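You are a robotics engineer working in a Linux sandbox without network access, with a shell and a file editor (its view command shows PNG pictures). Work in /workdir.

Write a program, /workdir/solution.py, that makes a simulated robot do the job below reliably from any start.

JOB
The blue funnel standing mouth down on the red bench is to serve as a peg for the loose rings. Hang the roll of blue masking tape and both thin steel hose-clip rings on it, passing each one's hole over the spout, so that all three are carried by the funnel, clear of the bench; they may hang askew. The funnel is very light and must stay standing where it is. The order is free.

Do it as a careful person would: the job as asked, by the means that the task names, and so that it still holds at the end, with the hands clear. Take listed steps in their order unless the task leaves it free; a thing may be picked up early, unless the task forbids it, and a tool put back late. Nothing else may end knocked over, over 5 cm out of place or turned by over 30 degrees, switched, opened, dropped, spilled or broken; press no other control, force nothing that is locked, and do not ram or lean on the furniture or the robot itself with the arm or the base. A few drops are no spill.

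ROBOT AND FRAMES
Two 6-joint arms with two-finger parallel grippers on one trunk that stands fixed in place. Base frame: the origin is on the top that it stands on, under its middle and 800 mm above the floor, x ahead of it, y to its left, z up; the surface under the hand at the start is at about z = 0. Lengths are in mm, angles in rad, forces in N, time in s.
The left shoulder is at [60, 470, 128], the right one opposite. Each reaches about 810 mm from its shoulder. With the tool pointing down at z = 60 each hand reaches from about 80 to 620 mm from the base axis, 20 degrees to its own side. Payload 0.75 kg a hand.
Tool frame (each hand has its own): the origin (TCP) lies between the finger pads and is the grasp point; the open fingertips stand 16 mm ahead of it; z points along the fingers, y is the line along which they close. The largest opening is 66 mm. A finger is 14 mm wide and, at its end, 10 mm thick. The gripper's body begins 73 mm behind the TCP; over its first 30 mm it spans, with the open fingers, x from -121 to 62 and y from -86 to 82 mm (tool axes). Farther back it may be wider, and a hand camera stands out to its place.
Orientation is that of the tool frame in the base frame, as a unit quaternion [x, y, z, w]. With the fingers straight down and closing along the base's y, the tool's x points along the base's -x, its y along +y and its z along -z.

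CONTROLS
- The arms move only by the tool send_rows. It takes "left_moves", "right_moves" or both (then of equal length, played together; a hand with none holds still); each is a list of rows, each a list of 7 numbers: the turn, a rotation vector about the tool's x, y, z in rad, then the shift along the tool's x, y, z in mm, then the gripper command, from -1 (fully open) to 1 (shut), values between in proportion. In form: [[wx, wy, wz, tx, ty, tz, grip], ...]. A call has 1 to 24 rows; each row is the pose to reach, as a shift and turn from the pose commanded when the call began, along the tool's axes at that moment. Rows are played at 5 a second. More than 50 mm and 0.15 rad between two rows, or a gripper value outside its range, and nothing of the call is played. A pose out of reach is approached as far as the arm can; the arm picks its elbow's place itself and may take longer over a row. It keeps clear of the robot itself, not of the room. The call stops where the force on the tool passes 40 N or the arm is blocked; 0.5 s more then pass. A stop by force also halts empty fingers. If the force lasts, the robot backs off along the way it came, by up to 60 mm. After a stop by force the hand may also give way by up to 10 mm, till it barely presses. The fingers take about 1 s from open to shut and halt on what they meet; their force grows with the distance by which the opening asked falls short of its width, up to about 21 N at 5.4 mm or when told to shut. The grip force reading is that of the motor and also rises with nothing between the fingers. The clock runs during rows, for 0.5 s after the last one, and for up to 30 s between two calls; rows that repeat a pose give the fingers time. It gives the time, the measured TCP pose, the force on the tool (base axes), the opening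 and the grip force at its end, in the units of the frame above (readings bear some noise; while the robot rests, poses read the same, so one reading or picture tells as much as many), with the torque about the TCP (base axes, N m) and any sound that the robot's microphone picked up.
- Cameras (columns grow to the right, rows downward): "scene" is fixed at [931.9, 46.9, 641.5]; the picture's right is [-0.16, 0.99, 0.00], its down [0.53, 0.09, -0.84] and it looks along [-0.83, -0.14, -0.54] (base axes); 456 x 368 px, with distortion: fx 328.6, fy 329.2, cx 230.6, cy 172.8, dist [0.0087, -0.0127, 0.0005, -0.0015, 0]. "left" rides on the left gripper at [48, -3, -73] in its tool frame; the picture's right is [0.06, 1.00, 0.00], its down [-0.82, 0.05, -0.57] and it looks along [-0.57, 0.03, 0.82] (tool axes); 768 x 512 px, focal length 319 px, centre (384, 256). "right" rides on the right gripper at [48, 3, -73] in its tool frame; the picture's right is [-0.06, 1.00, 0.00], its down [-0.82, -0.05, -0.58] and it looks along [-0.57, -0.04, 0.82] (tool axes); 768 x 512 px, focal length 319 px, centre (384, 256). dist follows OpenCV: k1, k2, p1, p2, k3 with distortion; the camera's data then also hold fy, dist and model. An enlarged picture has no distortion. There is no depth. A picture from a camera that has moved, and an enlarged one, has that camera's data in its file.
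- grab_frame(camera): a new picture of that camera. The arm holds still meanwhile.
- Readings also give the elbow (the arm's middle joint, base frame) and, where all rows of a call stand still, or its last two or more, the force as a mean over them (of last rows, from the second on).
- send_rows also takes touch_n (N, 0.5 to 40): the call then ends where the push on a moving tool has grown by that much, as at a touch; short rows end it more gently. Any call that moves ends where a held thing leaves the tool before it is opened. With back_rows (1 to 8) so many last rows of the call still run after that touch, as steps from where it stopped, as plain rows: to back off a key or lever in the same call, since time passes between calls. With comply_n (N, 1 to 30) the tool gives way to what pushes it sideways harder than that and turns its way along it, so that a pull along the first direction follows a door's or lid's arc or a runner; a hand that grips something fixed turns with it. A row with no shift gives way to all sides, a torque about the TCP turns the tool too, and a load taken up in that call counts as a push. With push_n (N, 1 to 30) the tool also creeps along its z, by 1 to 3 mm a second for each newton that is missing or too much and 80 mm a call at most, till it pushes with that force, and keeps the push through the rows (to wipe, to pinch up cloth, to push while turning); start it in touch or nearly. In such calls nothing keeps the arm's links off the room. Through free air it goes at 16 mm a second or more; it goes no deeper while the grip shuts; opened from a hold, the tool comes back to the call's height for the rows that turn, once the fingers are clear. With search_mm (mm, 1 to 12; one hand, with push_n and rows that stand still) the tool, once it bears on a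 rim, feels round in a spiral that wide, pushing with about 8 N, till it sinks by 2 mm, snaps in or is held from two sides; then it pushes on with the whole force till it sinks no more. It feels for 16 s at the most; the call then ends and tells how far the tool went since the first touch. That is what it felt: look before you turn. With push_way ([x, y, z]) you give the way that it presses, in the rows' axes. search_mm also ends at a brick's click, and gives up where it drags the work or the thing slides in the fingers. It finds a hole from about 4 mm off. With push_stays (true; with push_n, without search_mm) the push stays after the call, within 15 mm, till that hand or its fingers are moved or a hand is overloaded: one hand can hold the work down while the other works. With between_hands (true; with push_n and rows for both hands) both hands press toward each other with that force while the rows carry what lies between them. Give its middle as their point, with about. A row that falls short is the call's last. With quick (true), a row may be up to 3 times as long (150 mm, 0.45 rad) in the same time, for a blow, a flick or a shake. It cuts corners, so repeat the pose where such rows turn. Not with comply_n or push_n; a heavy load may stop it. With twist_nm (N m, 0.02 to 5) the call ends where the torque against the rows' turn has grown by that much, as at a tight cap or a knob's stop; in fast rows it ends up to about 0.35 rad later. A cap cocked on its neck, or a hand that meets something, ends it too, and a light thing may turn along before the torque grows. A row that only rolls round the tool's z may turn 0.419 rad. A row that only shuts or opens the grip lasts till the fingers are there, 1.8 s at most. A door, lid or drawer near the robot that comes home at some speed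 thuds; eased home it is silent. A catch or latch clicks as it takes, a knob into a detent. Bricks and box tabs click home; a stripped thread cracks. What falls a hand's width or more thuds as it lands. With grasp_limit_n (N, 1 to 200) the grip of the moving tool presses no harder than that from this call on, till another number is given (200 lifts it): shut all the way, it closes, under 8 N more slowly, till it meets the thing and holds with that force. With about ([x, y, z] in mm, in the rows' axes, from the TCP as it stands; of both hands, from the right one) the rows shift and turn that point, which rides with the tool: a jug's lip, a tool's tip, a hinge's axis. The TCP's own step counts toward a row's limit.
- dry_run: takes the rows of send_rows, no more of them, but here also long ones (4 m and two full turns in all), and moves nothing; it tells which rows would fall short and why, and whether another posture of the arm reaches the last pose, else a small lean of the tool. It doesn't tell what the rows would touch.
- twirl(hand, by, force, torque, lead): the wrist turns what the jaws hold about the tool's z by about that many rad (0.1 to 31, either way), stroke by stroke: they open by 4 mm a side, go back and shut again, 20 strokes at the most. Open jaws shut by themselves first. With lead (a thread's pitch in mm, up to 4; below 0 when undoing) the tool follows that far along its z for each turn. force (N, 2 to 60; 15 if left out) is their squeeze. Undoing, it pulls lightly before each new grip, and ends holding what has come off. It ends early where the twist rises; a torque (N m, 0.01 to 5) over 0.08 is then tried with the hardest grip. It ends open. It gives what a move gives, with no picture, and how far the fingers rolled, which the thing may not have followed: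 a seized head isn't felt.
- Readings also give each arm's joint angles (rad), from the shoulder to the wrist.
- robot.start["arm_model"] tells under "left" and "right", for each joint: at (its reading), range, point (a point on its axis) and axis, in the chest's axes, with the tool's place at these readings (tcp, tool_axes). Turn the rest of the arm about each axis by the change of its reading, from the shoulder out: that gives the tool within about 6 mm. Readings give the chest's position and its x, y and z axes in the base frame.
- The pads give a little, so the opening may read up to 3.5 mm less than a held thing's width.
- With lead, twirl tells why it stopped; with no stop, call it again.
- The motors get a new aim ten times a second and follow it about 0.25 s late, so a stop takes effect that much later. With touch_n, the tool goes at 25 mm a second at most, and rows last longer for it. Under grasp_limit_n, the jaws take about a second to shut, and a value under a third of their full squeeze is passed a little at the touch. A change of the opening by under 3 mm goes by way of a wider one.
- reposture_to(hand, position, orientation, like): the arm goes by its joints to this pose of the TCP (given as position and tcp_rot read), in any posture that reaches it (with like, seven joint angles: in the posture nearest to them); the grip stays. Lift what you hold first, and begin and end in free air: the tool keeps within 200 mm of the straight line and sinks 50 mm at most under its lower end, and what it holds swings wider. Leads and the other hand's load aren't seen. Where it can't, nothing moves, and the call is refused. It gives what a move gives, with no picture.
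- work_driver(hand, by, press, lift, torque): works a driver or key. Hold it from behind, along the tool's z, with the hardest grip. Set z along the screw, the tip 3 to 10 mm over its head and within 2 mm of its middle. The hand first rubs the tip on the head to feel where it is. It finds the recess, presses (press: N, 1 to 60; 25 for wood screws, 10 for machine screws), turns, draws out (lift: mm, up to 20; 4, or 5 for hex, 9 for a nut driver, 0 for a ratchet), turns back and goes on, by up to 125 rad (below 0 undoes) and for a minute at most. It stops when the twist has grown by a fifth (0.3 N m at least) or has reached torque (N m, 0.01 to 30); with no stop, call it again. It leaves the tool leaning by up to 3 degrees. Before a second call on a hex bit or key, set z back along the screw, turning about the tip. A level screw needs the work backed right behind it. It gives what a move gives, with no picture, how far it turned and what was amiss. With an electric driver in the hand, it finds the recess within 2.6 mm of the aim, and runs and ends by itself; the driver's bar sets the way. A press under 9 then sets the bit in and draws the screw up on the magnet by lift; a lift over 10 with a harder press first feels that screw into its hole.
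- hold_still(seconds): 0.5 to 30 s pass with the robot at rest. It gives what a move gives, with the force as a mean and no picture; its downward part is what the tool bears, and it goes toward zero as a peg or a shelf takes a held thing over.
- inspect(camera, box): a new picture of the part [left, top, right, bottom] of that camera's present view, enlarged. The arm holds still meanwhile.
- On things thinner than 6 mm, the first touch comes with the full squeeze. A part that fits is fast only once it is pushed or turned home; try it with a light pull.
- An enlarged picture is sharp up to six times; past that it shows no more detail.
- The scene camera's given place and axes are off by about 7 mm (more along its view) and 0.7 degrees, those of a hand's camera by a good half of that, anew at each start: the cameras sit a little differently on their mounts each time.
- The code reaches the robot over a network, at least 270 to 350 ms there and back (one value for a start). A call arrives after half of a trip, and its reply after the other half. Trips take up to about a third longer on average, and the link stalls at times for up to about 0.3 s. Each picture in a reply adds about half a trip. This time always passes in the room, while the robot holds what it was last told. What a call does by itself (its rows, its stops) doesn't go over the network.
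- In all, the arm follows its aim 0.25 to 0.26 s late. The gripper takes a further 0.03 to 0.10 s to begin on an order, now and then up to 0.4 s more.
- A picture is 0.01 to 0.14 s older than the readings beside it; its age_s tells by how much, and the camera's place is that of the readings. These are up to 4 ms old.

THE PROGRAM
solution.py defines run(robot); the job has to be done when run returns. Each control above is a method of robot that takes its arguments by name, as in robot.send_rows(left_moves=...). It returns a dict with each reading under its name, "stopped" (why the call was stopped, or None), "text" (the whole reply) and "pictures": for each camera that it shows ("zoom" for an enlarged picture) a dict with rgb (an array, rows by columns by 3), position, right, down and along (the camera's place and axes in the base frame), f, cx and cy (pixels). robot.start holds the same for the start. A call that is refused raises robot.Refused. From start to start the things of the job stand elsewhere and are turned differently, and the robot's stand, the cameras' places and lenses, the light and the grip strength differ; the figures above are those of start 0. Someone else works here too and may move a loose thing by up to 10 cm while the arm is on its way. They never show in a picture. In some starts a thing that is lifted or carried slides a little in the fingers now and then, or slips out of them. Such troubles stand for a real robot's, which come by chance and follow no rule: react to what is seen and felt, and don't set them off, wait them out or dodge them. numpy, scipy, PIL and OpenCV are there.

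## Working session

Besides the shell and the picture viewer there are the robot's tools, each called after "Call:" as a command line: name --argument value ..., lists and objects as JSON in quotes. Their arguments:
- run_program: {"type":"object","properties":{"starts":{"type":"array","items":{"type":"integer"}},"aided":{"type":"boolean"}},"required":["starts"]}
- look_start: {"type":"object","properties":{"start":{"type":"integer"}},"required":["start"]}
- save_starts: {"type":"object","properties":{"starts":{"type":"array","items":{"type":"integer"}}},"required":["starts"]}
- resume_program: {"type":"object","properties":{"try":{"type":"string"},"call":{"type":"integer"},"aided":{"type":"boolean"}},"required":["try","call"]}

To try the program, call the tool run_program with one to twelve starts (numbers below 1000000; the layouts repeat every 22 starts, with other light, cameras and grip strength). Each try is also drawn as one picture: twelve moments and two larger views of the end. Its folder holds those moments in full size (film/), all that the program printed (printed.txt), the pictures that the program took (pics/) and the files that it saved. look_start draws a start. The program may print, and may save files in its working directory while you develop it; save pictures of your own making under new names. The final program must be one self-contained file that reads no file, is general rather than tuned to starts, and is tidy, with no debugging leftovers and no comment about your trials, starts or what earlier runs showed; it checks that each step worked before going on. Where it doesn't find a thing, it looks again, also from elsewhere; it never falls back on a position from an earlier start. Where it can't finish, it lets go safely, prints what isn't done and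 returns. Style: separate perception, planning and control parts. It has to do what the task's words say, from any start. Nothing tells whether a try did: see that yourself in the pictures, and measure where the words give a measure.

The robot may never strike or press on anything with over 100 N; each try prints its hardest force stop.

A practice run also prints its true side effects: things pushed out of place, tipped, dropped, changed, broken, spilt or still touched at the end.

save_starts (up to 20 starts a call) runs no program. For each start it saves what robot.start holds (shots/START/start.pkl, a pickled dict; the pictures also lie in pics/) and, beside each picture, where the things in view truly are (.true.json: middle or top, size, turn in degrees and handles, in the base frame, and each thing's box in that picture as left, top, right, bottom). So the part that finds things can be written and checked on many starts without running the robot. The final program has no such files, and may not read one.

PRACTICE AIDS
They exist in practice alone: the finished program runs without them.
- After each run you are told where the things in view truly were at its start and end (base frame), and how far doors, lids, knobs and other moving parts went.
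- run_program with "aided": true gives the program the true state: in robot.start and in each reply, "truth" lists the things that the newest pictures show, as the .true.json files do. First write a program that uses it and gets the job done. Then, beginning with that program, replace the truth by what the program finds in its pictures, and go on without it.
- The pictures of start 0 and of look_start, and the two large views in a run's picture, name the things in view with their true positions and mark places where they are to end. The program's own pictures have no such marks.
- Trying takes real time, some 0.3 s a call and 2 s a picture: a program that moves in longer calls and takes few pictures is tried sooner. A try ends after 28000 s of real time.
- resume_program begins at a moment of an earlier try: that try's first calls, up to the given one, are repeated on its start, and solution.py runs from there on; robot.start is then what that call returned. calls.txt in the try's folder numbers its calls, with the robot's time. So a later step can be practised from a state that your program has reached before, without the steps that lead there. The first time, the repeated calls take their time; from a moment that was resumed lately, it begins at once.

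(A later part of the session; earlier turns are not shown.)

```bash
cd /workdir/dev; cat parts/50_job*
```

```text
# =============================================================================
# The job
# =============================================================================

ATTEMPTS = 10                        # for each ring
APPROACH = ((45, 40), (22, 15), (0, 12))   # stages: (distance short of the grasp, how far off the ring may be)


class Bench:
    """What is known of the things on the bench."""

    def __init__(self, shoulders):
        self.fixtures = fixtures(shoulders)
        self.clutter = ClutterMap()
        self.funnel = None           # the middle of its foot
        self.loose = {TAPE: [], CLIP: []}
        self.hung = {TAPE: 0, CLIP: 0}
        self.misled = []             # places where a ring that had been sighted was not found again

    @property
    def tip(self):
        return self.funnel + SPOUT_TOP * UP

    def missing(self, kind):
        return kind.wanted - self.hung[kind]

    def note_spout(self, view, slack):
        """Places the funnel by its spout's tip, if that shows within slack of where it was."""
        tip, eye = find_spout(view, self.tip, slack), view.camera.place
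        if tip is not None:
            self.funnel = (eye + (tip - eye) * (eye[2] - SPOUT_TOP) / (eye[2] - tip[2])) * FLAT
        return tip is not None

    def on_funnel(self, ring):
        return self.funnel is not None and level_distance(ring.place, self.funnel) < 55

    def believes(self, ring):
        """Each sighting that was not borne out calls for a clearer one at that place."""
        doubts = sum(level_distance(place, ring.place) < 40 for place in self.misled)
        least = 0.6 + 0.2 * doubts if ring.tilted else min(0.42 + 0.04 * doubts, 0.5)
        return ring.support > least and not self.on_funnel(ring)

    def recall(self, kind, ring):
        """The known rings that are this one."""
        return [other for other in self.loose[kind] if level_distance(other.place, ring.place) < 40]

    def forget(self, kind, ring):
        self.loose[kind] = [other for other in self.loose[kind] if other not in self.recall(kind, ring)]

    def remember(self, kind, ring):
        ring = best_of([ring, *self.recall(kind, ring)])
        self.forget(kind, ring)
        self.loose[kind].append(ring)

    def foreseen(self):
        """The bench as it will be with the tape and a clip on the funnel."""
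        later = copy(self)
        later.loose, later.hung = {TAPE: [], CLIP: self.loose[CLIP]}, {TAPE: 1, CLIP: 1}
        return later

    def obstacles(self, place, radius):
        """All but the thing that stands at this place."""
        solids = [(self.funnel, FUNNEL, FIRM), (self.funnel, FUNNEL_TAB, 1.0)]
        solids += [(self.funnel, kind.hung_shape, FIRM) for kind, count in self.hung.items() if count]
        solids += [(ring.place * FLAT, ((kind.outer, 0.0), (kind.outer, kind.height)), 2.0)
                   for kind, rings in self.loose.items() for ring in rings]
        solids = [solid for solid in solids if level_distance(solid[0], place) > 20]
        return Obstacles(self.fixtures + solids, self.clutter, place, radius)


class Job:
    """Hangs the rings one after the other; after any setback it lets go and starts that ring anew."""

    def __init__(self, robot):
        self.hands = [Hand(robot, side) for side in ("left", "right")]
        self.hand = self.hands[0]
        self.bench = Bench([hand.shoulder for hand in self.hands])
        self.finders = [(kind, kind.find) for kind in (TAPE, CLIP)]
        self.hold = None             # the ring in the fingers
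        self.taken_from = None       # the tool's pose when it took that ring
        self.count_due = False       # whether a ring may have come onto the funnel since it was inspected
        self.shallow_holds = 0       # how many rings were laid down again for being held by their edge
        self.failed = []             # (place, yaw) of the grasps that did not get their ring

    # ---- searching ----------------------------------------------------------

    def look_closely(self, kind, ring, slack):
        """The ring in an enlarged picture, if it is within slack of where it was."""
        find = find_standing_clips if ring.tilted else kind.find
        found = find(self.hand.look(ring.place, kind.outer + slack + 10), ring.place, slack)
        return best_of(other for other in found if level_distance(other.place, ring.place) < slack)

    def scan(self):
        """Notes what the hand sees from where it is; doubtful rings get a closer look."""
        bench, view = self.bench, self.hand.look()
        bench.clutter.add(view)
        funnel = find_funnel(view, view.bench_point(), 300)
        if funnel:
            bench.funnel = funnel.place * FLAT
        elif bench.funnel is not None:
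            bench.note_spout(view, 40)
        for kind, find in (finder for finder in self.finders if bench.missing(finder[0])):
            for ring in find(view, view.bench_point(), 260):
                if ring.support < 0.65 and not bench.on_funnel(ring) and not bench.recall(kind, ring):
                    ring = self.look_closely(kind, ring, 15)
                if ring and bench.believes(ring):
                    bench.remember(kind, ring)
        return view

    def survey(self, lookouts, enough=lambda: False):
        hand, views = self.hand, []
        for lookout in lookouts:
            if not enough():
                hand.travel(station(hand.shoulder, *lookout))
                views.append(self.scan())
        return views

    def use(self, hand):
        """Works with this hand from now on. At its first use it surveys its side of the bench."""
        if hand is not self.hand:
            self.park()
            self.hand = hand
        if hand.mount_error is None:
            hand.mount_error = mount_error(self.survey(LOOKOUTS)[::-1], hand.pose, hand.opening)

    def hands_in_turn(self):
        return sorted(self.hands, key=lambda hand: hand is not self.hand)

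    def search(self, enough):
        """Looks from here, then from all lookouts of both hands, until enough() holds."""
        if not enough():
            self.scan()
        for hand in self.hands_in_turn():
            if not enough():
                surveyed = hand.mount_error is not None
                self.use(hand)
                self.survey(LOOKOUTS[::-1] * surveyed + MORE_LOOKOUTS, enough)
        return enough()

    def widen_search(self, kind):
        """From now on, looks also for clips that have come to rest on their edge; tells whether that is new."""
        new = kind is CLIP and (CLIP, find_standing_clips) not in self.finders
        if new:
            self.finders.append((CLIP, find_standing_clips))
        return new

    def funnel_views(self):
        """Pictures from above that show the spout, taken one by one as they are asked for."""
        bench = self.bench
        for hand in self.hands_in_turn():
            for pose in overlooks(hand.shoulder, bench.tip):
                self.use(hand)
                hand.travel(pose)
                view = hand.look(bench.tip - 50 * UP, 80)
                if bench.note_spout(view, 40):
                    yield view
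                else:
                    bench.note_spout(hand.look(), 130)

    def inspect_funnel(self, kind):
        """Tells whether one more ring of this kind hangs round the spout."""
        bench, count = self.bench, None
        heights = seat_height(kind.hole) + kind.height * np.arange(kind.wanted)
        self.count_due = False
        for view in self.funnel_views():
            count = count_hung(view, kind.hung_outlines, bench.funnel, kind.hole, heights, bench.hung[kind] + 1)
            if count > bench.hung[kind]:
                bench.hung[kind] = count
                return True
        if count is None:
            raise Setback("the funnel is not seen standing")
        return False

    # ---- picking ------------------------------------------------------------

    def grasps(self, hand, kind, ring):
        """As (cost, grasp); those like one that failed at this place cost more."""
        yaws = [yaw for place, yaw in self.failed if level_distance(place, ring.place) < 30]
        ranked = rank_grasps(hand.shoulder, kind, ring, self.bench.obstacles(ring.place * FLAT, kind.outer))
        return [(cost + sum(3 * crowding(abs(np.sin(grasp.yaw - yaw)), 0.7) for yaw in yaws), grasp)
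                for cost, grasp in ranked]

    def choose_hand(self, kind, ring):
        def cost(hand):
            if not overlooks(hand.shoulder, self.bench.tip):
                return np.inf
            return min((cost for cost, _ in self.grasps(hand, kind, ring)), default=1e3) + 1.2 * (hand is not self.hand)

        return min(self.hands, key=cost)

    def choose_grasp(self, kind, ring, near=None):
        """The best grasp that the arm can reach; once at the ring, preferably one near the last."""
        hand = self.hand
        ranked = self.grasps(hand, kind, levelled(hand.pose, ring) if near else ring)
        if near:
            ranked = [(cost + 0.3 * abs(wrap(grasp.yaw - near.yaw)), grasp) for cost, grasp in ranked]
        for grasp in cheapest(ranked)[:30]:
            goal = grasp.aim(hand.pose, ring) if near else grasp.pose(ring.place * FLAT)
            room = hand.room_at(goal.shifted(2 * UP), hand.way_to(backed_off(goal, HOVER)), np.arange(-12.0, 17.0, 2.0))
            if np.isfinite(room):
                return replace(grasp, room=room)
        raise Setback(f"there is no way to take the {kind.name}")

    def look_again(self, kind, ring, slack):
        seen = self.look_closely(kind, ring, slack)
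        if seen is None:
            self.bench.misled.append(ring.place)
            raise Setback(f"the {kind.name} is not where it was")
        return seen

    def look_with_funnel(self, kind, ring):
        """Finds the ring and the funnel from one pose, so that the gap between them is known well."""
        hand, bench = self.hand, self.bench
        for pose in overlooks(hand.shoulder, (ring.place + bench.tip) / 2):
            hand.travel(pose)
            seen = bench.note_spout(hand.look(), 40) and self.look_closely(kind, ring, 40)
            if seen:
                bench.funnel = trued(hand.pose, seen, bench.tip) * FLAT
                return levelled(hand.pose, seen)
        return ring

    def hover_over(self, kind, ring):
        """Takes the hand to where its approach begins; gives the grasp, and the ring as seen from there."""
        hand, bench = self.hand, self.bench
        by_funnel = level_distance(ring.place, bench.funnel) < 160
        if by_funnel:
            ring = self.look_with_funnel(kind, ring)
        grasp = self.choose_grasp(kind, ring)
        hand.travel(backed_off(grasp.pose(ring.place * FLAT), HOVER))
        bench.clutter.add(hand.look())
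        seen = self.look_again(kind, ring, 32 if by_funnel else 50)
        if by_funnel:                # the arm's error in this posture shifts both alike
            bench.funnel = bench.funnel + (levelled(hand.pose, seen).place - ring.place) * FLAT
        grasp = self.choose_grasp(kind, seen, near=grasp)
        hand.set_opening(kind.opening)
        hover = grasp.stage(hand.shoulder, grasp.aim(hand.pose, seen), HOVER)
        if (separation(hand.pose, hover) > [50, 0.4]).any():
            hand.travel(hover)
        else:
            hand.move(hover)
        return grasp, seen

    def approach(self, grasp, ring):
        """Comes down round the ring in stages, aiming anew from a picture at each; gives the ring."""
        hand, kind = self.hand, grasp.kind
        for back, slack in APPROACH:
            ring = self.look_again(kind, ring, slack)
            hand.move(grasp.stage(hand.shoulder, grasp.aim(hand.pose, ring), back), step=15, tolerance=2.5 + back / 10)
        for _ in range(2):
            ring = self.look_again(kind, ring, 12)
            goal = grasp.aim(hand.pose, ring)
            if separation(hand.pose, goal)[0] < 3.5 or hand.pressing and grasp.can_close(hand.pose, ring):
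                break
            if grasp.room < ARM_LAG + 4:
                hand.edge_in(goal)
            else:
                hand.move(goal.shifted(4 * UP * hand.pressing), tolerance=2.5)
        if not grasp.can_close(hand.pose, ring):
            raise Setback(f"the fingers do not get round the {kind.name}")
        hand.ease_off()
        return ring

    def pick(self, kind, ring):
        """Takes the ring off the bench, and checks how it is held."""
        self.use(self.choose_hand(kind, ring))
        hand = self.hand
        self.bench.forget(kind, ring)
        grasp, ring = self.hover_over(kind, ring)
        self.failed.append((ring.place, grasp.yaw))
        ring = self.approach(grasp, ring)
        held = hand.pose.inverse() @ ring.pose
        self.taken_from = hand.pose
        self.hold = Hold(kind, held.shifted([0.0, grasp.offset - held.place[1], 0.0]))
        hand.set_opening(kind.widths[0] - 4)
        hand.move(toward(hand.shoulder, backed_off(hand.pose, 35), min(grasp.room - 15, 0)), step=10)
        self.check_hold()
        self.failed.pop()
        if ring.tilted:
            raise Setback(f"the {kind.name} has to be laid flat first")
        if self.hold.bite < 3 and self.shallow_holds < 2:
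            self.shallow_holds += 1
            raise Setback(f"the {kind.name} is held only by its edge")

    def holds_something(self):
        return self.hold is not None and self.hold.kind.widths[0] < self.hand.opening < self.hold.kind.widths[1]

    def check_hold(self, view=None):
        """Measures how the ring sits in the fingers now."""
        hand, kind = self.hand, self.hold.kind
        if not self.holds_something():
            raise Setback(f"the {kind.name} is not in the fingers")
        view = view or hand.look(hand.pose.to_base(self.hold.middle), kind.outer + 15)
        ring = find_held(view, kind.circles, hand.pose @ self.hold.pinch, hand.pose @ self.hold.ring)
        if ring is None:
            raise Setback(f"the {kind.name} is not seen in the fingers")
        self.hold = Hold(kind, hand.pose.inverse() @ ring.pose)

    # ---- hanging ------------------------------------------------------------

    def release_depth(self):
        """How far under the spout's tip the held ring's middle is to be let go."""
        kind = self.hold.kind
        return SPOUT_TOP - seat_height(kind.hole) - kind.height / 2 - kind.drop - CLIP_HEIGHT * self.bench.hung[CLIP]

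    def choose_carry(self):
        hand, bench = self.hand, self.bench
        obstacles = bench.obstacles(bench.funnel, TAPE_OUTER + 20)
        for axes in cheapest(rank_carries(hand.shoulder, self.hold, bench.tip, self.release_depth(), obstacles))[:15]:
            high, low = (self.hold.tool_for(axes, bench.tip + rise * UP) for rise in (60, -self.release_depth()))
            if all(hand.reachable(hand.way_to(high), [low])):
                return axes
        raise Setback(f"the {self.hold.kind.name} cannot be brought over the spout as it is held")

    def carry_to_spout(self):
        """Takes the ring to where the spout's tip shows below it; gives the tool's axes."""
        hand, bench, misses = self.hand, self.bench, 0
        for _ in range(5):
            axes = self.choose_carry()
            planned = self.hold.askew(axes)
            offset = vantages(hand.lens, self.hold, hand.opening, axes, 50 + self.hold.kind.height / 2, 28)[misses]
            hand.travel(self.hold.tool_for(axes, bench.tip + offset), step=30)
            view = hand.look()
            self.check_hold(view)
            if not bench.note_spout(view, 130 if misses else 50):
                misses += 1
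            elif self.hold.askew(axes) < planned + 0.15:
                return axes
        raise Setback("the spout is not seen")

    def check_ring_and_spout(self, tip, slack):
        """Measures both in one picture; gives the tip, or None where it does not show."""
        hand = self.hand
        middle = hand.pose.to_base(self.hold.middle)
        view = hand.look(middle, max(self.hold.kind.outer + 20, level_distance(middle, tip) + slack + 10))
        self.check_hold(view)
        seen = find_spout(view, tip, slack)
        return seen if seen is not None and abs(seen[2] - SPOUT_TOP) < 15 else None

    def close_in(self, axes, tip):
        """Brings the ring close over the tip, to where that shows, and measures both; gives the tip."""
        hand, kind = self.hand, self.hold.kind
        for choice in range(4):
            height = kind.height / 2 + kind.outer * np.sin(self.hold.askew(axes)) + 14
            offset = vantages(hand.lens, self.hold, hand.opening, axes, height, 18)[choice]
            hand.come_down(self.hold.tool_for(axes, tip + offset), step=12, tolerance=4)
            seen = self.check_ring_and_spout(tip, 20)
            if seen is not None:
                hand.come_down(self.hold.tool_for(axes, seen + (height - 6) * UP), step=8, tolerance=2.5)
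                return seen
        raise Setback("the spout is not where it was")

    def hang(self):
        """Passes the held ring over the spout, lowers it nearly to its seat and lets it go."""
        hand, kind = self.hand, self.hold.kind
        axes = self.carry_to_spout()
        self.count_due = True
        tip = self.close_in(axes, self.bench.tip)
        hand.move(self.hold.tool_for(axes, tip - (kind.height / 2 + 4) * UP), step=10, tolerance=2.5)
        if hand.pressing:
            raise Setback(f"the {kind.name} meets something on its way over the spout")
        seen = self.check_ring_and_spout(tip, 10)
        tip = tip if seen is None else seen
        if level_distance(hand.pose.to_base(self.hold.middle), tip) > kind.hole - FUNNEL[-1][0]:
            raise Setback(f"the {kind.name} is not round the spout")
        hand.move(self.hold.tool_for(axes, tip - self.release_depth() * UP), step=8)
        self.let_go()

    # ---- letting go ---------------------------------------------------------

    def let_go(self):
        hand = self.hand
        if self.hold:
            hand.set_opening(max(self.hold.kind.letting_go, hand.opening + 6))
            self.hold = None
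        hand.rise()
        hand.set_opening(MAX_OPENING)

    def put_down(self):
        """Lays the held ring on a clear spot, and lets it go."""
        hand, hold = self.hand, self.hold
        near = self.taken_from.to_base(hold.middle) * FLAT
        ranked = rank_rests(hand.shoulder, hold, near, self.bench.obstacles(near, hold.kind.outer))
        rest = cheapest(ranked + [(1e3, self.taken_from)])[0]
        hand.travel(backed_off(rest, HOVER), step=30)
        hand.move(backed_off(rest, 30), step=15)
        hand.move(rest, step=10)
        self.bench.remember(hold.kind, Sighting(upright(rest.to_base(hold.middle) * FLAT), 0.5))
        self.count_due = False
        self.let_go()

    def recover(self):
        """Leaves the hand empty, open and high, whatever it was doing."""
        for _ in range(3):
            try:
                return self.put_down() if self.holds_something() else self.let_go()
            except Setback as setback:
                print(f"While letting go: {setback}.")
        return self.let_go()

    def park(self):
        self.hand.travel(station(self.hand.shoulder, *PARKING))

    # ---- the whole job ------------------------------------------------------

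    def urgency(self, ring):
        """Rings near the funnel come first, while it is slimmer; those that gave trouble come last."""
        failures = sum(level_distance(place, ring.place) < 30 for place, _ in self.failed)
        return level_distance(ring.place, self.bench.funnel) + 200 * (failures - ring.support)

    def hang_next(self, kind):
        """One attempt at hanging a ring of this kind; False if none is missing or to be found."""
        bench = self.bench
        if self.count_due:
            self.inspect_funnel(kind)
        if not bench.missing(kind):
            return False
        if not self.search(lambda: bench.loose[kind]):
            return self.inspect_funnel(kind) or self.widen_search(kind)
        self.pick(kind, min(bench.loose[kind], key=self.urgency))
        self.hang()
        if not self.inspect_funnel(kind):
            raise Setback(f"the {kind.name} is not seen on the funnel")
        return True

    def hemmed_in(self, ring):
        """Whether this clip would be much harder to take with the other rings on the funnel."""
        now, later = (min(cost for hand in self.hands for cost, _ in
                          rank_grasps(hand.shoulder, CLIP, ring, bench.obstacles(ring.place * FLAT, CLIP.outer)))
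                      for bench in (self.bench, self.bench.foreseen()))
        return later > now + 3

    def free_next(self):
        """One attempt at moving a hemmed-in clip to a clear spot; False if there is none."""
        loose = self.bench.loose
        self.search(lambda: len(loose[CLIP]) >= CLIP.wanted)
        ring = next(filter(self.hemmed_in, loose[CLIP]), None)
        if ring:
            self.pick(CLIP, ring)
            self.put_down()
        return ring is not None

    def repeat(self, attempt, times):
        """Makes the attempt again and again, till it tells that there is nothing left for it."""
        for _ in range(times):
            try:
                if not attempt():
                    break
            except Setback as setback:
                print(f"Trying again: {setback}.")
                self.recover()

    def run(self):
        bench = self.bench
        try:
            self.use(self.hand)
            if self.search(lambda: bench.funnel is not None):
                self.repeat(self.free_next, ATTEMPTS)
                for kind in (TAPE, CLIP):
                    self.repeat(partial(self.hang_next, kind), ATTEMPTS * kind.wanted)
            else:
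                print("The funnel was not found.")
            self.park()
        except Setback as setback:
            print(f"Giving up: {setback}.")
        for kind in bench.hung:
            state = "Not done" if bench.missing(kind) else "Done"
            print(f"{state}: {kind.name}, {bench.hung[kind]} of {kind.wanted} seen hanging on the funnel.")


def run(robot):
    Job(robot).run()
```

```bash
cd /workdir; tail -n +100 runs/035_start71/log.txt | cut -c1-170 | head -90; grep -n "truth" runs/033_start71/log.txt | tail -8; sed -n 115,125p runs/033_start71/calls.txt | cut -c1-150
```

```text
     err [ 0.9 -0.  -0.5] [0.2 0.1 0.1]
  #45 look 16 zoom
     fit held s=0.43 at [204.  130.2 156.1] tilt [  2.9 -31.2] | in tool [ 2.2  1.6 17.3] [10.  -0.6]
     fit spout at [204.7 100.9 128.5] | in tool [39.9  2.9 31.2]
  #46 rows r n=8 d=[ 22.5   2.3 -17.4] t=343.8 p=[205.3  99.4 185.1] w=48.1 F=[11. 31.  8.] 
      truth hose clip [217.  87. 166.] t27 [209.  93.  66.] t17
     err [ -1.1   0.6 -10.4] [-1.4  0.3  0.2]
  #47 rows r n=4 d=[ 6.4 -1.1 13.2] t=345.4 p=[205.2  98.2 170. ] w=48.1 F=[ 8. 29.  6.] 
      truth hose clip [216.  86. 151.] t28 [209.  93.  66.] t17
     err [-1.2 -0.6 -0.5] [ 0.  -0.  -0.1]
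< close_in  cpu 2.1
  #48 rows r n=7 d=[28.  -0.8 62.9] t=347.6 p=[208.8  98.4 126.9] w=48.1 F=[2. 5. 6.] 
      truth hose clip [219.  86. 108.] t28 [209.  93.  66.] t17
     err [ 2.4 -0.4 -6. ] [-0.1 -0.2 -0.1]
  #49 rows r n=2 d=[-11.3   3.4 -23.2] t=348.9 p=[207.1  97.  129.1] w=48.1 F=[ 2.  7. -2.] 
      truth hose clip [217.  85. 110.] t27 [209.  93.  66.] t17
     err [ 0.7 -1.8 -3.8] [-0.6  0.2 -0.2]
  #50 rows r n=2 d=[-4.4  0.  -2.9] t=350.1 p=[206.6  98.7 131.1] w=48.1 F=[ 3.  4. -3.] 
      truth hose clip [216.  87. 112.] t28 [209.  93.  66.] t17
     err [ 0.2 -0.1 -1.8] [-0.1  0.2 -0.1]
  #51 look 17 zoom
     fit held s=0.37 at [204.1 102.2 113.7] tilt [  2.2 -31.1] | in tool [ 3.6  1.6 17.5] [10. -0.]
     fit spout at [205.5  98.4 129.1] | in tool [1.2 0.5 1.8]
  #52 rows r n=6 d=[29.4  1.1 48.2] t=354.6 p=[206.2  97.2 103.7] w=48.1 F=[2. 6. 9.] 
      truth funnel [222.  84.  63.] t0
      truth masking tape [215.  91.  45.] t4
      truth hose clip [216.  85.  85.] t27 [211.  95.  66.] t8
     err [-0.9 -0.2 -3.6] [-0.7  0.3  0.1]
> let_go
  #53 rows r n=3 d=[0. 0. 0.] t=356.3 p=[206.4  97.3 101.4] w=66.0 F=[2. 4. 6.] 
      truth hose clip [220.  91.  75.] t14 [213.  97.  65.] t15
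  #54 rows r n=10 d=[ -7.9  -1.1 -86.4] t=359.2 p=[206.7  70.8 153.7] w=66.0 F=[-1.  2. -7.] 
     err [ -1.8  -0.6 -11.2] [-1.2  0.2  0.1]
  #55 rows r n=5 d=[ -8.6  -1.6 -16.4] t=361.0 p=[207.3  70.3 198.5] w=66.0 F=[ -7. -22.  -9.] 
     err [ 0.6 -0.5 -1.5] [-0.3  0.2 -0.2]
< let_go  cpu 0.0
> inspect_funnel hose clip
  #56 rows r n=7 d=[ -1.3  16.6 -25.4] t=363.3 p=[194.7  64.5 198.4] w=66.0 F=[ -0.  -2. -10.] 
     err [ 0.8  0.5 -8.1] [-0.8  0.2  0. ]
  #57 look 18 zoom
     fit spout at [200.3 105.2 132.9] | in tool [-20.5   3.6  74.6]
  #58 rows r n=23 d=[ 358.8 -230.8 -213.9] t=372.2 p=[ 323.4 -387.8  302.4] w=66.0 F=[13.  5.  8.] 
     err [-4.1 -0.2  2.4] [-0.1 -0.4  0.1]
> survey 
  #59 rows l n=2 d=[ 0. -0. -0.] t=373.5 p=[323.3 389.2 303.8] w=65.8 F=[ 0.  0. -0.] 
     err [0.3 0.1 0.2] [-0.  -0.2  0. ]
  #60 reposture [323.3 389.2 303.8] [323.3 389.3 303.8] None
  #61 rows l n=10 d=[58.5 10.2 64.4] t=377.4 p=[272.2 413.7 239.1] w=65.8 F=[ 2. -1.  5.] 
     err [-1.  -1.6 -0.9] [ 0.   0.2 -0.1]
  #62 look 19 
  #63 rows l n=12 d=[  32.4 -132.5   30.7] t=385.9 p=[196.4 299.6 226.5] w=65.8 F=[-2.  4.  3.] 
     err [-0.4  2.2 -3.5] [ 0.4  0.2 -0. ]
  #64 look 20 
  #65 rows l n=10 d=[  28.6 -117.4   11.8] t=393.9 p=[ 85.8 253.4 225.9] w=65.8 F=[ 1.  9. -5.] 
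     err [-0.7  2.1 -4.1] [ 0.6  0.2 -0. ]
  #66 look 21 
     fit clip s=0.44 at [234.   69.7  22.7] tilt [-2.8 -6.9] | in tool [-274.6  124.7   79.8] [22.1 -3.6]
  #67 rows l n=9 d=[-51.6  31.1 -78.6] t=401.0 p=[125.2 174.9 270.3] w=65.8 F=[-3. 11. -8.] 
     err [-0.5 -2.1  0.3] [-0.3 -0.   0. ]
  #68 look 22 
     fit spout at [214.9  88.3 117.3] | in tool [-118.1   68.4  142.5]
  #69 rows l n=17 d=[-60.1  75.   -4.3] t=411.3 p=[210.9 130.8 271.1] w=65.8 F=[-8. 14. -9.] 
     err [-0.2 -1.2  1.1] [-0.1 -0.1 -0.3]
  #70 look 23 
     fit spout at [216.4  89.  109.6] | in tool [-33.2 -38.4 159.4]
     fit tilted s=0.59 at [253.5 106.7  13. ] tilt [50.9 25.7] | in tool [-72.5 -10.2 252.6] [-40.1  39.8]
  #71 rows l n=16 d=[ -43.8 -120.5   38.3] t=419.7 p=[215.8   4.1 226.1] w=65.8 F=[-4. 14. -5.] 
     err [ 1.3 -0.6 -3.9] [0.2 0.  0.5]
  #72 look 24 
     fit clip s=0.41 at [407.5  91.7  13.1] tilt [ 3.9 -2.1] | in tool [ 72.3 209.5 201.5] [-17.2   3. ]
  #73 look 25 zoom
< survey  cpu 28.7
  #74 rows l n=10 d=[ 94.7  22.3 -11.6] t=428.7 p=[205.5  99.3 214.2] w=65.8 F=[-7. 17. -8.] 
     err [-0.9 -1.2 -1.2] [-0.3  0.  -0.4]
  #75 look 26 zoom
     fit spout at [216.4  91.3 118.6] | in tool [-38.9   6.8  88.4]
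< inspect_funnel True cpu 35.1
  #76 rows l n=16 d=[243.5 213.1 -17.3] t=436.6 p=[328.4 386.8 298.4] w=65.8 F=[12. -5.  9.] 
     err [ 0.9 -0.2 -1.6] [ 0.2  0.4 -0.1]
PRINT dict_values([1, 2])
END t 436.6 mount [-1.5  2.5 -0. ]
187:      truth hose clip [ 119. -126.    6.] t0 [214.  91. 114.] t4
190:      truth hose clip [ 119. -126.    6.] t0 [210.  92. 110.] t4
193:      truth hose clip [ 119. -126.    6.] t0 [211.  91. 114.] t4
199:      truth hose clip [ 119. -126.    6.] t0 [210.  90.  80.] t5
203:      truth hose clip [ 119. -126.    6.] t0 [208.  95.  66.] t22
280:      truth hose clip [ 118. -128.    6.] t0 [208.  95.  66.] t22
282:      truth hose clip [ 114. -134.   36.] t1 [208.  95.  66.] t22
291:      truth hose clip [130. -92.  19.] t91 [208.  95.  66.] t22
115 239.4 s dry_run
116 239.7 s dry_run
117 242.1 s send_rows
118 243.9 s send_rows
119 245.2 s send_rows
120 246.6 s send_rows
121 246.9 s grab_frame
122 249.5 s send_rows
123 250.5 s reposture_to
124 256.2 s send_rows
125 257.2 s send_rows
```

```bash
cd /workdir/dev; cat parts/10_basics* parts/30_planning*
```

```text
"""Hangs a roll of tape and two hose clips on the spout of an upturned funnel.

The file has five parts: geometry, perception, planning, control and the job.
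Lengths are in mm and angles in rad, in the base frame unless said otherwise.
"""
import re
from copy import copy
from dataclasses import dataclass, replace
from functools import partial
from itertools import product
from operator import attrgetter, itemgetter
from typing import Callable

import cv2
import numpy as np
from scipy.optimize import least_squares
from scipy.spatial.transform import Rotation

# =============================================================================
# Geometry
# =============================================================================

UP = np.array([0.0, 0.0, 1.0])
FLAT = np.array([1.0, 1.0, 0.0])
TOOL_DOWN = np.diag([-1.0, 1.0, -1.0])
MAX_OPENING = 66.0
FINGERTIP = 16.0                     # how far the fingertips stand ahead of the TCP

# Round things are given as (radius, height) profiles, from the foot up.
FUNNEL = ((57.5, 0.0), (57.5, 6.0), (8.3, 71.5), (6.0, 125.0))
SPOUT_TOP = 125.0
SPOUT_BORE = 4.4
TAPE_OUTER, TAPE_CORE, TAPE_INNER, TAPE_HEIGHT = 56.0, 40.8, 38.0, 25.0
CLIP_RADIUS, CLIP_HEIGHT = 20.4, 9.0     # of the band; the radius is that of its top edge's middle
HOUSING_RADIUS, HOUSING_BULGE = 25.0, 10.0   # of the screw housing's middle; how far it stands out


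def unit(vector):
    return vector / np.linalg.norm(vector, axis=-1, keepdims=True)


def turn(rotvec):
    return Rotation.from_rotvec(rotvec).as_matrix()


def rotvec_of(matrix):
    return Rotation.from_matrix(matrix).as_rotvec()


def wrap(angle):
    return (angle + np.pi) % (2 * np.pi) - np.pi


def heading(angle):
    """Level unit vector(s) at this angle from the base's x."""
    return np.stack([np.cos(angle), np.sin(angle), np.zeros_like(angle)], -1)


def bearing(vector):
    return float(np.arctan2(vector[1], vector[0]))


def level_distance(a, b):
    return float(np.hypot(a[0] - b[0], a[1] - b[1]))


def angle_between(a, b):
    return float(np.arccos(np.clip(unit(a) @ unit(b), -1.0, 1.0)))


def turn_between(a, b):
    """The smallest rotation that takes direction a to direction b."""
    normal = np.cross(a, b)
    size = np.linalg.norm(normal)
    return turn(normal / size * np.arctan2(size, a @ b)) if size > 1e-9 else np.eye(3)


def seat_height(radius):
    """The height at which a level ring with a hole of this radius rests on the funnel."""
    return float(np.interp(radius, [FUNNEL[2][0], FUNNEL[1][0]], [FUNNEL[2][1], FUNNEL[1][1]]))


@dataclass(frozen=True)
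class Pose:
    """A place and an orientation; the columns of axes are the frame's x, y and z."""
    place: np.ndarray
    axes: np.ndarray

    def to_base(self, points):
        return self.place + np.asarray(points) @ self.axes.T

    def to_local(self, points):
        return (np.asarray(points) - self.place) @ self.axes

    def shifted(self, shift):
        return Pose(self.place + shift, self.axes)

    def __matmul__(self, other):
        return Pose(self.to_base(other.place), self.axes @ other.axes)

    def inverse(self):
        return Pose(-self.place @ self.axes, self.axes.T)


def upright(place):
    return Pose(np.asarray(place, float), np.eye(3))


def tool_axes(yaw, pitch=0.0, roll=0.0):
    """Fingers down with the camera facing along yaw; a positive pitch swings them that way."""
    return turn([0, 0, yaw]) @ turn([0, -pitch, 0]) @ turn([roll, 0, 0]) @ TOOL_DOWN


# =============================================================================
# Planning
# =============================================================================

# ---- the arm ----------------------------------------------------------------

UPPER_ARM, FOREARM, WRIST_TO_TCP = 305.9, 300.0, 200.0
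TOOL_ON_WRIST = Pose(np.array([WRIST_TO_TCP, 0.0, 0.0]), turn([0.0, np.pi / 2, 0.0]))
TRAVEL_HEIGHT = 200.0                # of the TCP: a held ring then clears the spout
KNUCKLES = np.array([[0.0, -40.0, -46.0], [0.0, 40.0, -46.0]])   # in the tool frame
KEEP_OUT = 132.0                     # the robot keeps the knuckles' command this far from the waist's axis
ARM_LAG = 9.0                        # by which the tool stays short of its command there


def wrist_of(tool):
    return tool.to_base([0.0, 0.0, -WRIST_TO_TCP])


def joints_of(shoulder, tool):
    """Waist, shoulder, elbow, forearm roll, wrist bend and wrist roll, with the elbow up."""
    reach = wrist_of(tool) - shoulder
    span = np.linalg.norm(reach)
    lift, fold = np.arccos(np.clip([(span ** 2 + UPPER_ARM ** 2 - FOREARM ** 2) / (2 * span * UPPER_ARM),
                                    (span ** 2 - UPPER_ARM ** 2 - FOREARM ** 2) / (2 * UPPER_ARM * FOREARM)], -1, 1))
    lift += np.arcsin(reach[2] / span)
    forearm = turn([0, 0, bearing(reach)]) @ turn([0, fold - lift, 0])
    wrist = Rotation.from_matrix(forearm.T @ tool.axes @ TOOL_ON_WRIST.axes.T).as_euler("XYX")
    return np.r_[bearing(reach), -lift, fold, wrist]


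def frames_of(shoulder, joints):
    """The frames at the elbow, the wrist and the tool."""
    upper_arm = Pose(shoulder, turn([0, 0, joints[0]]) @ turn([0, joints[1], 0]))
    elbow = upper_arm @ Pose(np.array([UPPER_ARM, 0.0, 0.0]), turn([0, joints[2], 0]))
    wrist = elbow @ Pose(np.array([FOREARM, 0.0, 0.0]), Rotation.from_euler("XYX", joints[3:]).as_matrix())
    return elbow, wrist, wrist @ TOOL_ON_WRIST


def backed_off(tool, distance):
    return tool.shifted(-distance * tool.axes[:, 2])


def toward(shoulder, tool, distance):
    return tool.shifted(distance * unit((shoulder - tool.place) * FLAT))


def leaned(tool, angle):
    """The tool with its fingers swung about their tips by this much more pitch."""
    axes = tool.axes @ turn([0.0, -angle, 0.0])
    return Pose(tool.place + FINGERTIP * (tool.axes - axes)[:, 2], axes)


def raised(tool, height=TRAVEL_HEIGHT):
    return tool.shifted(max(height - tool.place[2], 0.0) * UP)


# ---- paths ------------------------------------------------------------------

def separation(a, b):
    """The distance and the angle between two poses."""
    return np.array([np.linalg.norm(b.place - a.place), np.linalg.norm(rotvec_of(a.axes.T @ b.axes))])


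def blend(a, b, share):
    return Pose(a.place + share * (b.place - a.place), a.axes @ turn(share * rotvec_of(a.axes.T @ b.axes)))


def eased(extent, step):
    """Shares of a move of this distance and angle at which to set rows: it starts and ends slowly."""
    count = int(np.ceil(1.5 * max(extent[0] / step, extent[1] / 0.12, 1e-3)))
    shares = np.linspace(0, 1, count + 1)[1:]
    return shares ** 2 * (3 - 2 * shares)


def straight(start, goal, step):
    return [blend(start, goal, share) for share in eased(separation(start, goal), step)]


def route(shoulder, start, goal, step):
    """Up to the travel height, over by the joints, and down."""
    first, last = joints_of(shoulder, raised(start)), joints_of(shoulder, raised(goal))

    def on_the_way(share):
        return raised(frames_of(shoulder, first + share * (last - first))[2])

    probes = [on_the_way(share) for share in np.linspace(0, 1, 7)]
    extent = sum(separation(a, b) for a, b in zip(probes, probes[1:]))
    return (straight(start, raised(start), step) + [on_the_way(share) for share in eased(extent, step)]
            + straight(raised(goal), goal, step))


# Where a hand looks from: (radius, azimuth toward the other arm, height, yaw from that azimuth, pitch).
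LOOKOUTS = ((220, 0.25, 240, 0.0, -0.5), (220, 0.9, 230, 0.0, -0.5), (220, 1.45, 230, 0.0, -0.5),
            (300, 1.35, 270, 0.0, -0.1), (370, 1.15, 270, -0.85, -0.1), (490, 1.25, 230, 0.0, 0.25))
MORE_LOOKOUTS = ((430, 0.85, 300, 0.0, 0.1), (380, 0.35, 310, 0.0, 0.0), (300, -0.3, 310, 0.0, -0.2),
                 (240, 0.55, 280, 0.5, -0.4), (240, 1.2, 260, -0.5, -0.4), (330, 1.7, 280, -0.5, -0.1))
PARKING = (280, 0.3, 300, 0.0, 0.0)


def station(shoulder, radius, azimuth, height, yaw, pitch):
    inward = -np.sign(shoulder[1])
    place = shoulder * FLAT + radius * heading(inward * azimuth) + height * UP
    return Pose(place, tool_axes(inward * (azimuth + yaw), pitch))


# ---- what is in the way -----------------------------------------------------

ARM_BASE = ((72.0, 0.0), (72.0, 78.0), (50.0, 82.0), (50.0, 160.0))
ARM_PLATE = ((106.0, 0.0), (106.0, 11.0))
MAST = ((50.0, 0.0), (50.0, 45.0), (40.0, 50.0), (40.0, 85.0), (22.0, 90.0), (22.0, 450.0))
FUNNEL_TAB = ((78.0, 0.0), (78.0, 6.0))      # wherever round the foot it may point
FIRM = 20.0                                  # the weight of a solid that must not be touched


def gripper_points(opening):
    """Points on the surface of the fingers, the rail and the cameras, in the tool frame."""
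    points = []
    for z, back, front, thickness in ((16, -3, 9, 3), (0, -8, 12, 10), (-20, -15, 14, 18),
                                      (-40, -24, 22, 26), (-60, -28, 29, 29)):
        points += product((back, front), np.outer((-1, 1), (opening / 2, opening / 2 + thickness)).flat, [z])
    points += product(np.linspace(-38, 30, 5), np.linspace(-84, 84, 12), [-74])
    points += product(np.linspace(-122, -52, 6), np.linspace(-24, 24, 4), [-95])
    points += product([-122], np.linspace(-24, 24, 4), (-110, -125, -140))
    points += product((45, 62), (-10, 10), [-79])
    return np.array(points, float)


def gap_to(points, foot, profile):
    """The least distance from the points to an upright round solid; zero inside it, 50 at most."""
    radii, heights = np.transpose(profile)
    levels = np.linspace(heights[0], heights[-1], int(np.ptp(heights) / 4) + 2)
    distances = np.hypot(*(points - foot)[:, :2].T)
    near = distances < radii.max() + 50
    outside = np.maximum(distances[near, None] - np.interp(levels, heights, radii), 0)
    return np.hypot(outside, points[near, 2:] - levels).min(initial=50.0)


def crowding(gap, wanted):
    """A cost that grows from 0, at the gap wanted, to 1 at none."""
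    return np.maximum(1 - gap / wanted, 0.0) ** 2


def base_room(shoulder, tool):
    """About how much nearer to the arm's own base the robot would let the tool come."""
    return min(level_distance(knuckle, shoulder) for knuckle in tool.to_base(KNUCKLES)) - KEEP_OUT


def posture_cost(shoulder, tool):
    """How awkward this pose of the tool is for the arm; infinite if out of its reach."""
    slack = UPPER_ARM + FOREARM - np.linalg.norm(wrist_of(tool) - shoulder)
    joints, room = joints_of(shoulder, tool), base_room(shoulder, tool)
    if slack < 10 or abs(joints[3]) > 1.2 or not 0.25 < joints[4] < 2.1 or abs(joints[5]) > 2.5:
        return np.inf
    elbow, wrist, _ = frames_of(shoulder, joints)
    if room < -12 or level_distance(wrist.place, shoulder) < 110:
        return np.inf
    mast_gap = gap_to(np.linspace(elbow.place, wrist.place, 12), np.zeros(3), np.add(MAST, (35.0, 0.0)))
    return crowding(slack, 70) + 5 * crowding(room, 18) + FIRM * crowding(mast_gap, 40) + 0.08 * joints[5] ** 2


def fixtures(shoulders):
    """The robot's own fixed parts, as solids."""
    return [(np.zeros(3), MAST, FIRM)] + [(shoulder * FLAT, profile, weight) for shoulder in shoulders
                                          for profile, weight in ((ARM_BASE, FIRM), (ARM_PLATE, 1.0))]


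class Obstacles:
    """What a hand has to keep clear of round a place: solids, as (foot, profile, weight), and clutter."""

    def __init__(self, solids, clutter, place, radius):
        self.solids = [solid for solid in solids if level_distance(solid[0], place) < 400]
        self.clutter_gaps = clutter.gaps(place, radius)

    def cost(self, points):
        """The clutter's height is not known: the higher a point is, the less likely it is met."""
        heights = points[:, 2]
        risk = (crowding(self.clutter_gaps(points), np.interp(heights, (10, 25), (15, 35)))
                * np.interp(heights, (10, 25, 70, 95, 200, 240), (0.4, 1, 1, 0.06, 0.04, 0)))
        gaps = [(gap_to(points, foot, profile), weight) for foot, profile, weight in self.solids]
        if any(gap < 4 and weight == FIRM for gap, weight in gaps):
            return np.inf
        return 6 * risk.max() + 50 * risk.mean() + sum(weight * crowding(gap, 25) for gap, weight in gaps)


# ---- holding the rings ------------------------------------------------------

PAD = np.array([2.5, 0.0, 11.0])     # the part of the pads that takes a ring, in the tool frame
HOVER = 110.0                        # how far back along the fingers an approach begins
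YAWS = np.linspace(-2.1, 2.1, 29)    # of the tool, from the way the arm points
PLUMB_PITCH = -0.37                  # at which the camera is straight above what it overlooks
STANDING_PITCH = 0.45                # at which it sees through a ring that stands on its edge
STANDING_REACH = 12.0                # such a ring is taken like a level one with its foot this far under its middle
PITCHES = (0.0, -0.15, 0.18, -0.3, 0.3, -0.42, 0.42, -0.55, 0.55, -0.68)


@dataclass(frozen=True)
class RingKind:
    """What is known of a kind of ring, and how it is held and hung."""
    name: str
    wanted: int
    find: Callable
    hung_outlines: Callable
    circles: tuple
    outer: float
    hole: float
    height: float
    pinch_offset: float              # from its middle to between the pads
    pinch_height: float              # from its foot to the middle of the pads
    leeway: float                    # how far to the front or back of the pads it may lie as they close
    widths: tuple                    # the least and the greatest opening that holding it gives
    opening: float                   # with which the fingers come down round it
    letting_go: float                # the opening with which they leave it on the funnel
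    lean: float                      # how far it leans when hung, for a finger to clear the spout
    nesting: float                   # how far off the funnel's axis it sits, for each rad that it leans
    drop: float                      # how far over its seat it is let go
    hung_shape: tuple                # the room that it may take up round the funnel's axis

    def middle(self, ring):
        return ring.to_base(self.height / 2 * UP)


TAPE = RingKind("roll of tape", 1, find_tapes, tape_outlines, TAPE_CIRCLES, TAPE_OUTER, TAPE_INNER, TAPE_HEIGHT,
                pinch_offset=47.0, pinch_height=15.0, leeway=12.0, widths=(13.0, 26.0), opening=46.0, letting_go=26.0,
                lean=0.14, nesting=41.0, drop=11.0, hung_shape=((63.0, 26.0), (63.0, 64.0)))
CLIP = RingKind("hose clip", 2, find_clips, hung_clip_outlines, CLIP_CIRCLES, 30.0, 20.0, CLIP_HEIGHT,
                pinch_offset=0.0, pinch_height=7.0, leeway=7.0, widths=(34.0, 56.0), opening=MAX_OPENING,
                letting_go=MAX_OPENING, lean=0.0, nesting=0.0, drop=20.0, hung_shape=((38.0, 55.0), (38.0, 88.0)))


def trued(tool, ring, point):
    """Where a point seen from the tool lies without the hand's lean, which a level ring shows."""
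    return point if ring.tilted else tool.place + turn_between(ring.axis, UP) @ (point - tool.place)


def levelled(tool, ring):
    return ring if ring.tilted else replace(ring, pose=upright(trued(tool, ring, ring.place)))


@dataclass(frozen=True)
class Grasp:
    """A way to take a ring: the tool's yaw and pitch, and how far along its y the middle lies."""
    kind: RingKind
    yaw: float
    pitch: float
    offset: float
    room: float = np.inf             # how much nearer to the arm's base the tool could be commanded

    def pose(self, foot):
        axes = tool_axes(self.yaw, self.pitch)
        height = self.kind.pinch_height + 3 * abs(np.sin(self.pitch))
        pads = foot + height * UP - self.offset * axes[:, 1]
        return Pose(pads - axes @ PAD, axes)

    def aim(self, tool, ring):
        """The pose to be read at the grasp, for a ring as seen from the tool."""
        if ring.tilted:
            return self.pose(self.kind.middle(ring.pose) - STANDING_REACH * UP)
        goal = self.pose(trued(tool, ring, ring.place))
        return Pose(goal.place, turn_between(UP, ring.axis) @ goal.axes)

    def stage(self, shoulder, goal, back):
        """The pose this far before the goal; by the arm's own base it keeps farther out."""
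        return toward(shoulder, backed_off(goal, back), min(self.room - ARM_LAG - min(back / 4, 6), 0))

    def can_close(self, tool, ring):
        """Whether the ring lies between the fingers well enough, with the tool where it is."""
        off = self.aim(tool, ring).place - tool.place
        return (abs(off @ heading(self.yaw)) < self.kind.leeway and abs(off @ tool.axes[:, 1]) < 9
                and -off[2] < 3 + self.kind.height / 4)


def approach_cost(shoulder, tool, points, obstacles):
    """The cost of bringing the tool, with these points on it, down to this pose along its fingers."""
    cost = max(posture_cost(shoulder, pose) for pose in (tool, raised(backed_off(tool, HOVER))))
    if np.isfinite(cost):
        cost += obstacles.cost(np.vstack([backed_off(tool, back).to_base(points) for back in (0, 25, 50, 80, HOVER)]))
    return cost


def rank_grasps(shoulder, kind, ring, obstacles):
    """The ways to take this ring off the bench, as (cost, grasp); a tilted one by its level diameter."""
    foot, ranked = ring.place * FLAT, []
    points = gripper_points(kind.opening)
    sides = (-1.0, 1.0) if kind.pinch_offset else (0.0,)
    yaws = bearing(ring.axis) + np.array([0.0, np.pi]) if ring.tilted else bearing(foot - shoulder) + YAWS
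    for yaw, pitch, side in product(yaws, PITCHES, sides):
        across = 0.0 if ring.housing is None else ring.housing @ heading(yaw + np.pi / 2)
        bulge = np.clip((abs(across) - 0.5) / 0.3, 0, 1) * np.sign(across) * HOUSING_BULGE
        grasp = Grasp(kind, yaw, pitch, side * kind.pinch_offset - bulge / 2)
        cost = 2.5 * (pitch - STANDING_PITCH * ring.tilted) ** 2 + min(abs(across) / 0.7, 1.0) ** 4
        ranked.append((cost + approach_cost(shoulder, grasp.pose(foot), points, obstacles), grasp))
    return ranked


@dataclass(frozen=True)
class Hold:
    """A ring in the fingers; its pose is in the tool frame."""
    kind: RingKind
    ring: Pose

    @property
    def middle(self):
        return self.kind.middle(self.ring)

    @property
    def bite(self):
        """How far the fingertips reach past the ring's top."""
        return FINGERTIP - self.ring.to_base(self.kind.height * UP)[2]

    @property
    def pinch(self):
        """The frame, z up the fingers, where the line between the pads meets the ring's axis."""
        return Pose(PAD + [0.0, np.sign(self.ring.place[1]) * self.kind.pinch_offset, 0.0], TOOL_DOWN)

    def askew(self, axes):
        return float(np.arccos(min(abs(axes[2] @ self.ring.axes[:, 2]), 1.0)))

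    def tool_for(self, axes, point):
        """The pose of the tool that puts the ring round this point of the funnel's axis."""
        nested = point + self.kind.nesting * (axes @ self.ring.axes[:, 2]) * FLAT
        return Pose(nested - axes @ self.middle, axes)


def rank_carries(shoulder, hold, tip, depth, obstacles):
    """The tool's axes for lowering a held ring to this depth under the spout's tip, as (cost, axes)."""
    points, ranked = gripper_points(hold.kind.letting_go), []
    roll = hold.kind.lean * np.sign(hold.ring.place[1])
    for yaw, pitch in product(bearing(tip - shoulder) + YAWS, np.linspace(-0.7, 0.5, 13)):
        axes, askew = tool_axes(yaw, pitch, roll), hold.askew(tool_axes(yaw, pitch))
        low, high = hold.tool_for(axes, tip - depth * UP), raised(hold.tool_for(axes, tip + 60 * UP))
        cost = max(posture_cost(shoulder, pose) for pose in (low, high)) if askew < 0.7 else np.inf
        if np.isfinite(cost):
            cost += 10 * askew ** 2 + 3 * max(pitch, 0) ** 2 + 0.5 * pitch ** 2
            ranked.append((cost + obstacles.cost(low.to_base(points)), axes))
    return ranked


def sight_margins(lens, hold, opening, points):
    """How far each of these points (tool frame) is from being hidden by the fingers or the held ring."""
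    kind, pixels = hold.kind, np.clip(lens.project(points), 0, lens.size - 1).astype(int)
    shapes = [*ring_facets(lens, hold.ring, (kind.hole, kind.circles[0][0] + 1), kind.height),
              *lens.finger_wedges(upright(np.zeros(3)), opening)]
    margins = np.c_[distance_from(lens, shapes)[pixels[:, 1], pixels[:, 0]], pixels, lens.size - 1 - pixels]
    return margins.min(1) / [lens.scale_at(point) for point in points]


def vantages(lens, hold, opening, axes, height, margin):
    """Offsets of a held ring from the spout's tip, this high over it, that leave the tip in view
    with about this margin; the best comes first, and no two are alike."""
    tool, offsets = hold.tool_for(axes, np.zeros(3)), plane_grid(np.zeros(2), 60, 4.0).reshape(-1, 3) + height * UP
    slants = np.arccos(unit(tool.to_base(lens.camera.place) + offsets)[:, 2])
    margins = sight_margins(lens, hold, opening, tool.to_local(-offsets))
    costs = slants + 0.008 * np.linalg.norm(offsets * FLAT, axis=1) + 3 * crowding(margins, margin)
    return peaks(-costs, offsets, -np.inf, 14, 5)


def overlooks(shoulder, point):
    """Poses in different yaws from which a hand has this point in view, the steepest view first."""
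    sight, ranked = np.array([-15.0, 0.0, 90.0]), []
    for yaw in bearing(point - shoulder) + np.array([0.0, -1.4, 1.4]):
        poses = [raised(Pose(point - axes @ sight, axes)) for axes in (tool_axes(yaw, pitch) for pitch in PITCHES)]
        costs = [posture_cost(shoulder, pose) + 2 * (pitch - PLUMB_PITCH) ** 2 for pitch, pose in zip(PITCHES, poses)]
        ranked.append((min(costs), poses[np.argmin(costs)]))
    return cheapest(ranked)


def clear_spots(shoulder, kind, near, obstacles):
    """Places on the bench, the nearer the better, from which a ring would be easy to take again."""
    spots = plane_grid(near, 264, 12.0).reshape(-1, 3)

    def distances(point):
        return np.linalg.norm((spots - point) * FLAT, axis=1)

    gaps = [distances(foot) - profile[0][0] - kind.outer for foot, profile, _ in obstacles.solids]
    costs = (0.002 * distances(near) + crowding(520 - distances(shoulder), 150) + 2 * crowding(np.min(gaps, 0), 90)
             + 6 * crowding(obstacles.clutter_gaps(spots) - kind.outer, 40))
    return peaks(-costs, spots, -np.inf, 40, 5)


def rank_rests(shoulder, hold, near, obstacles):
    """Poses for laying a held ring on a clear spot, as (cost, pose)."""
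    rim = hold.ring.to_base(circle(hold.kind.outer, 0.0, full_turn(24))[0])
    points, ranked = np.vstack([gripper_points(hold.kind.opening), rim]), []
    for rank, spot in enumerate(clear_spots(shoulder, hold.kind, near, obstacles)):
        for yaw, pitch in product(bearing(spot - shoulder) + YAWS[::2], PITCHES):
            axes = tool_axes(yaw, pitch)
            tool = Pose(spot - axes @ hold.middle * FLAT + (8 - min(points @ axes[2])) * UP, axes)
            cost = 0.3 * rank + 8 * hold.askew(axes) ** 2
            ranked.append((cost + approach_cost(shoulder, tool, points, obstacles), tool))
    return ranked


def cheapest(ranked):
    """The feasible choices among (cost, choice), cheapest first."""
    return [choice for cost, choice in sorted(ranked, key=itemgetter(0)) if np.isfinite(cost)]
```

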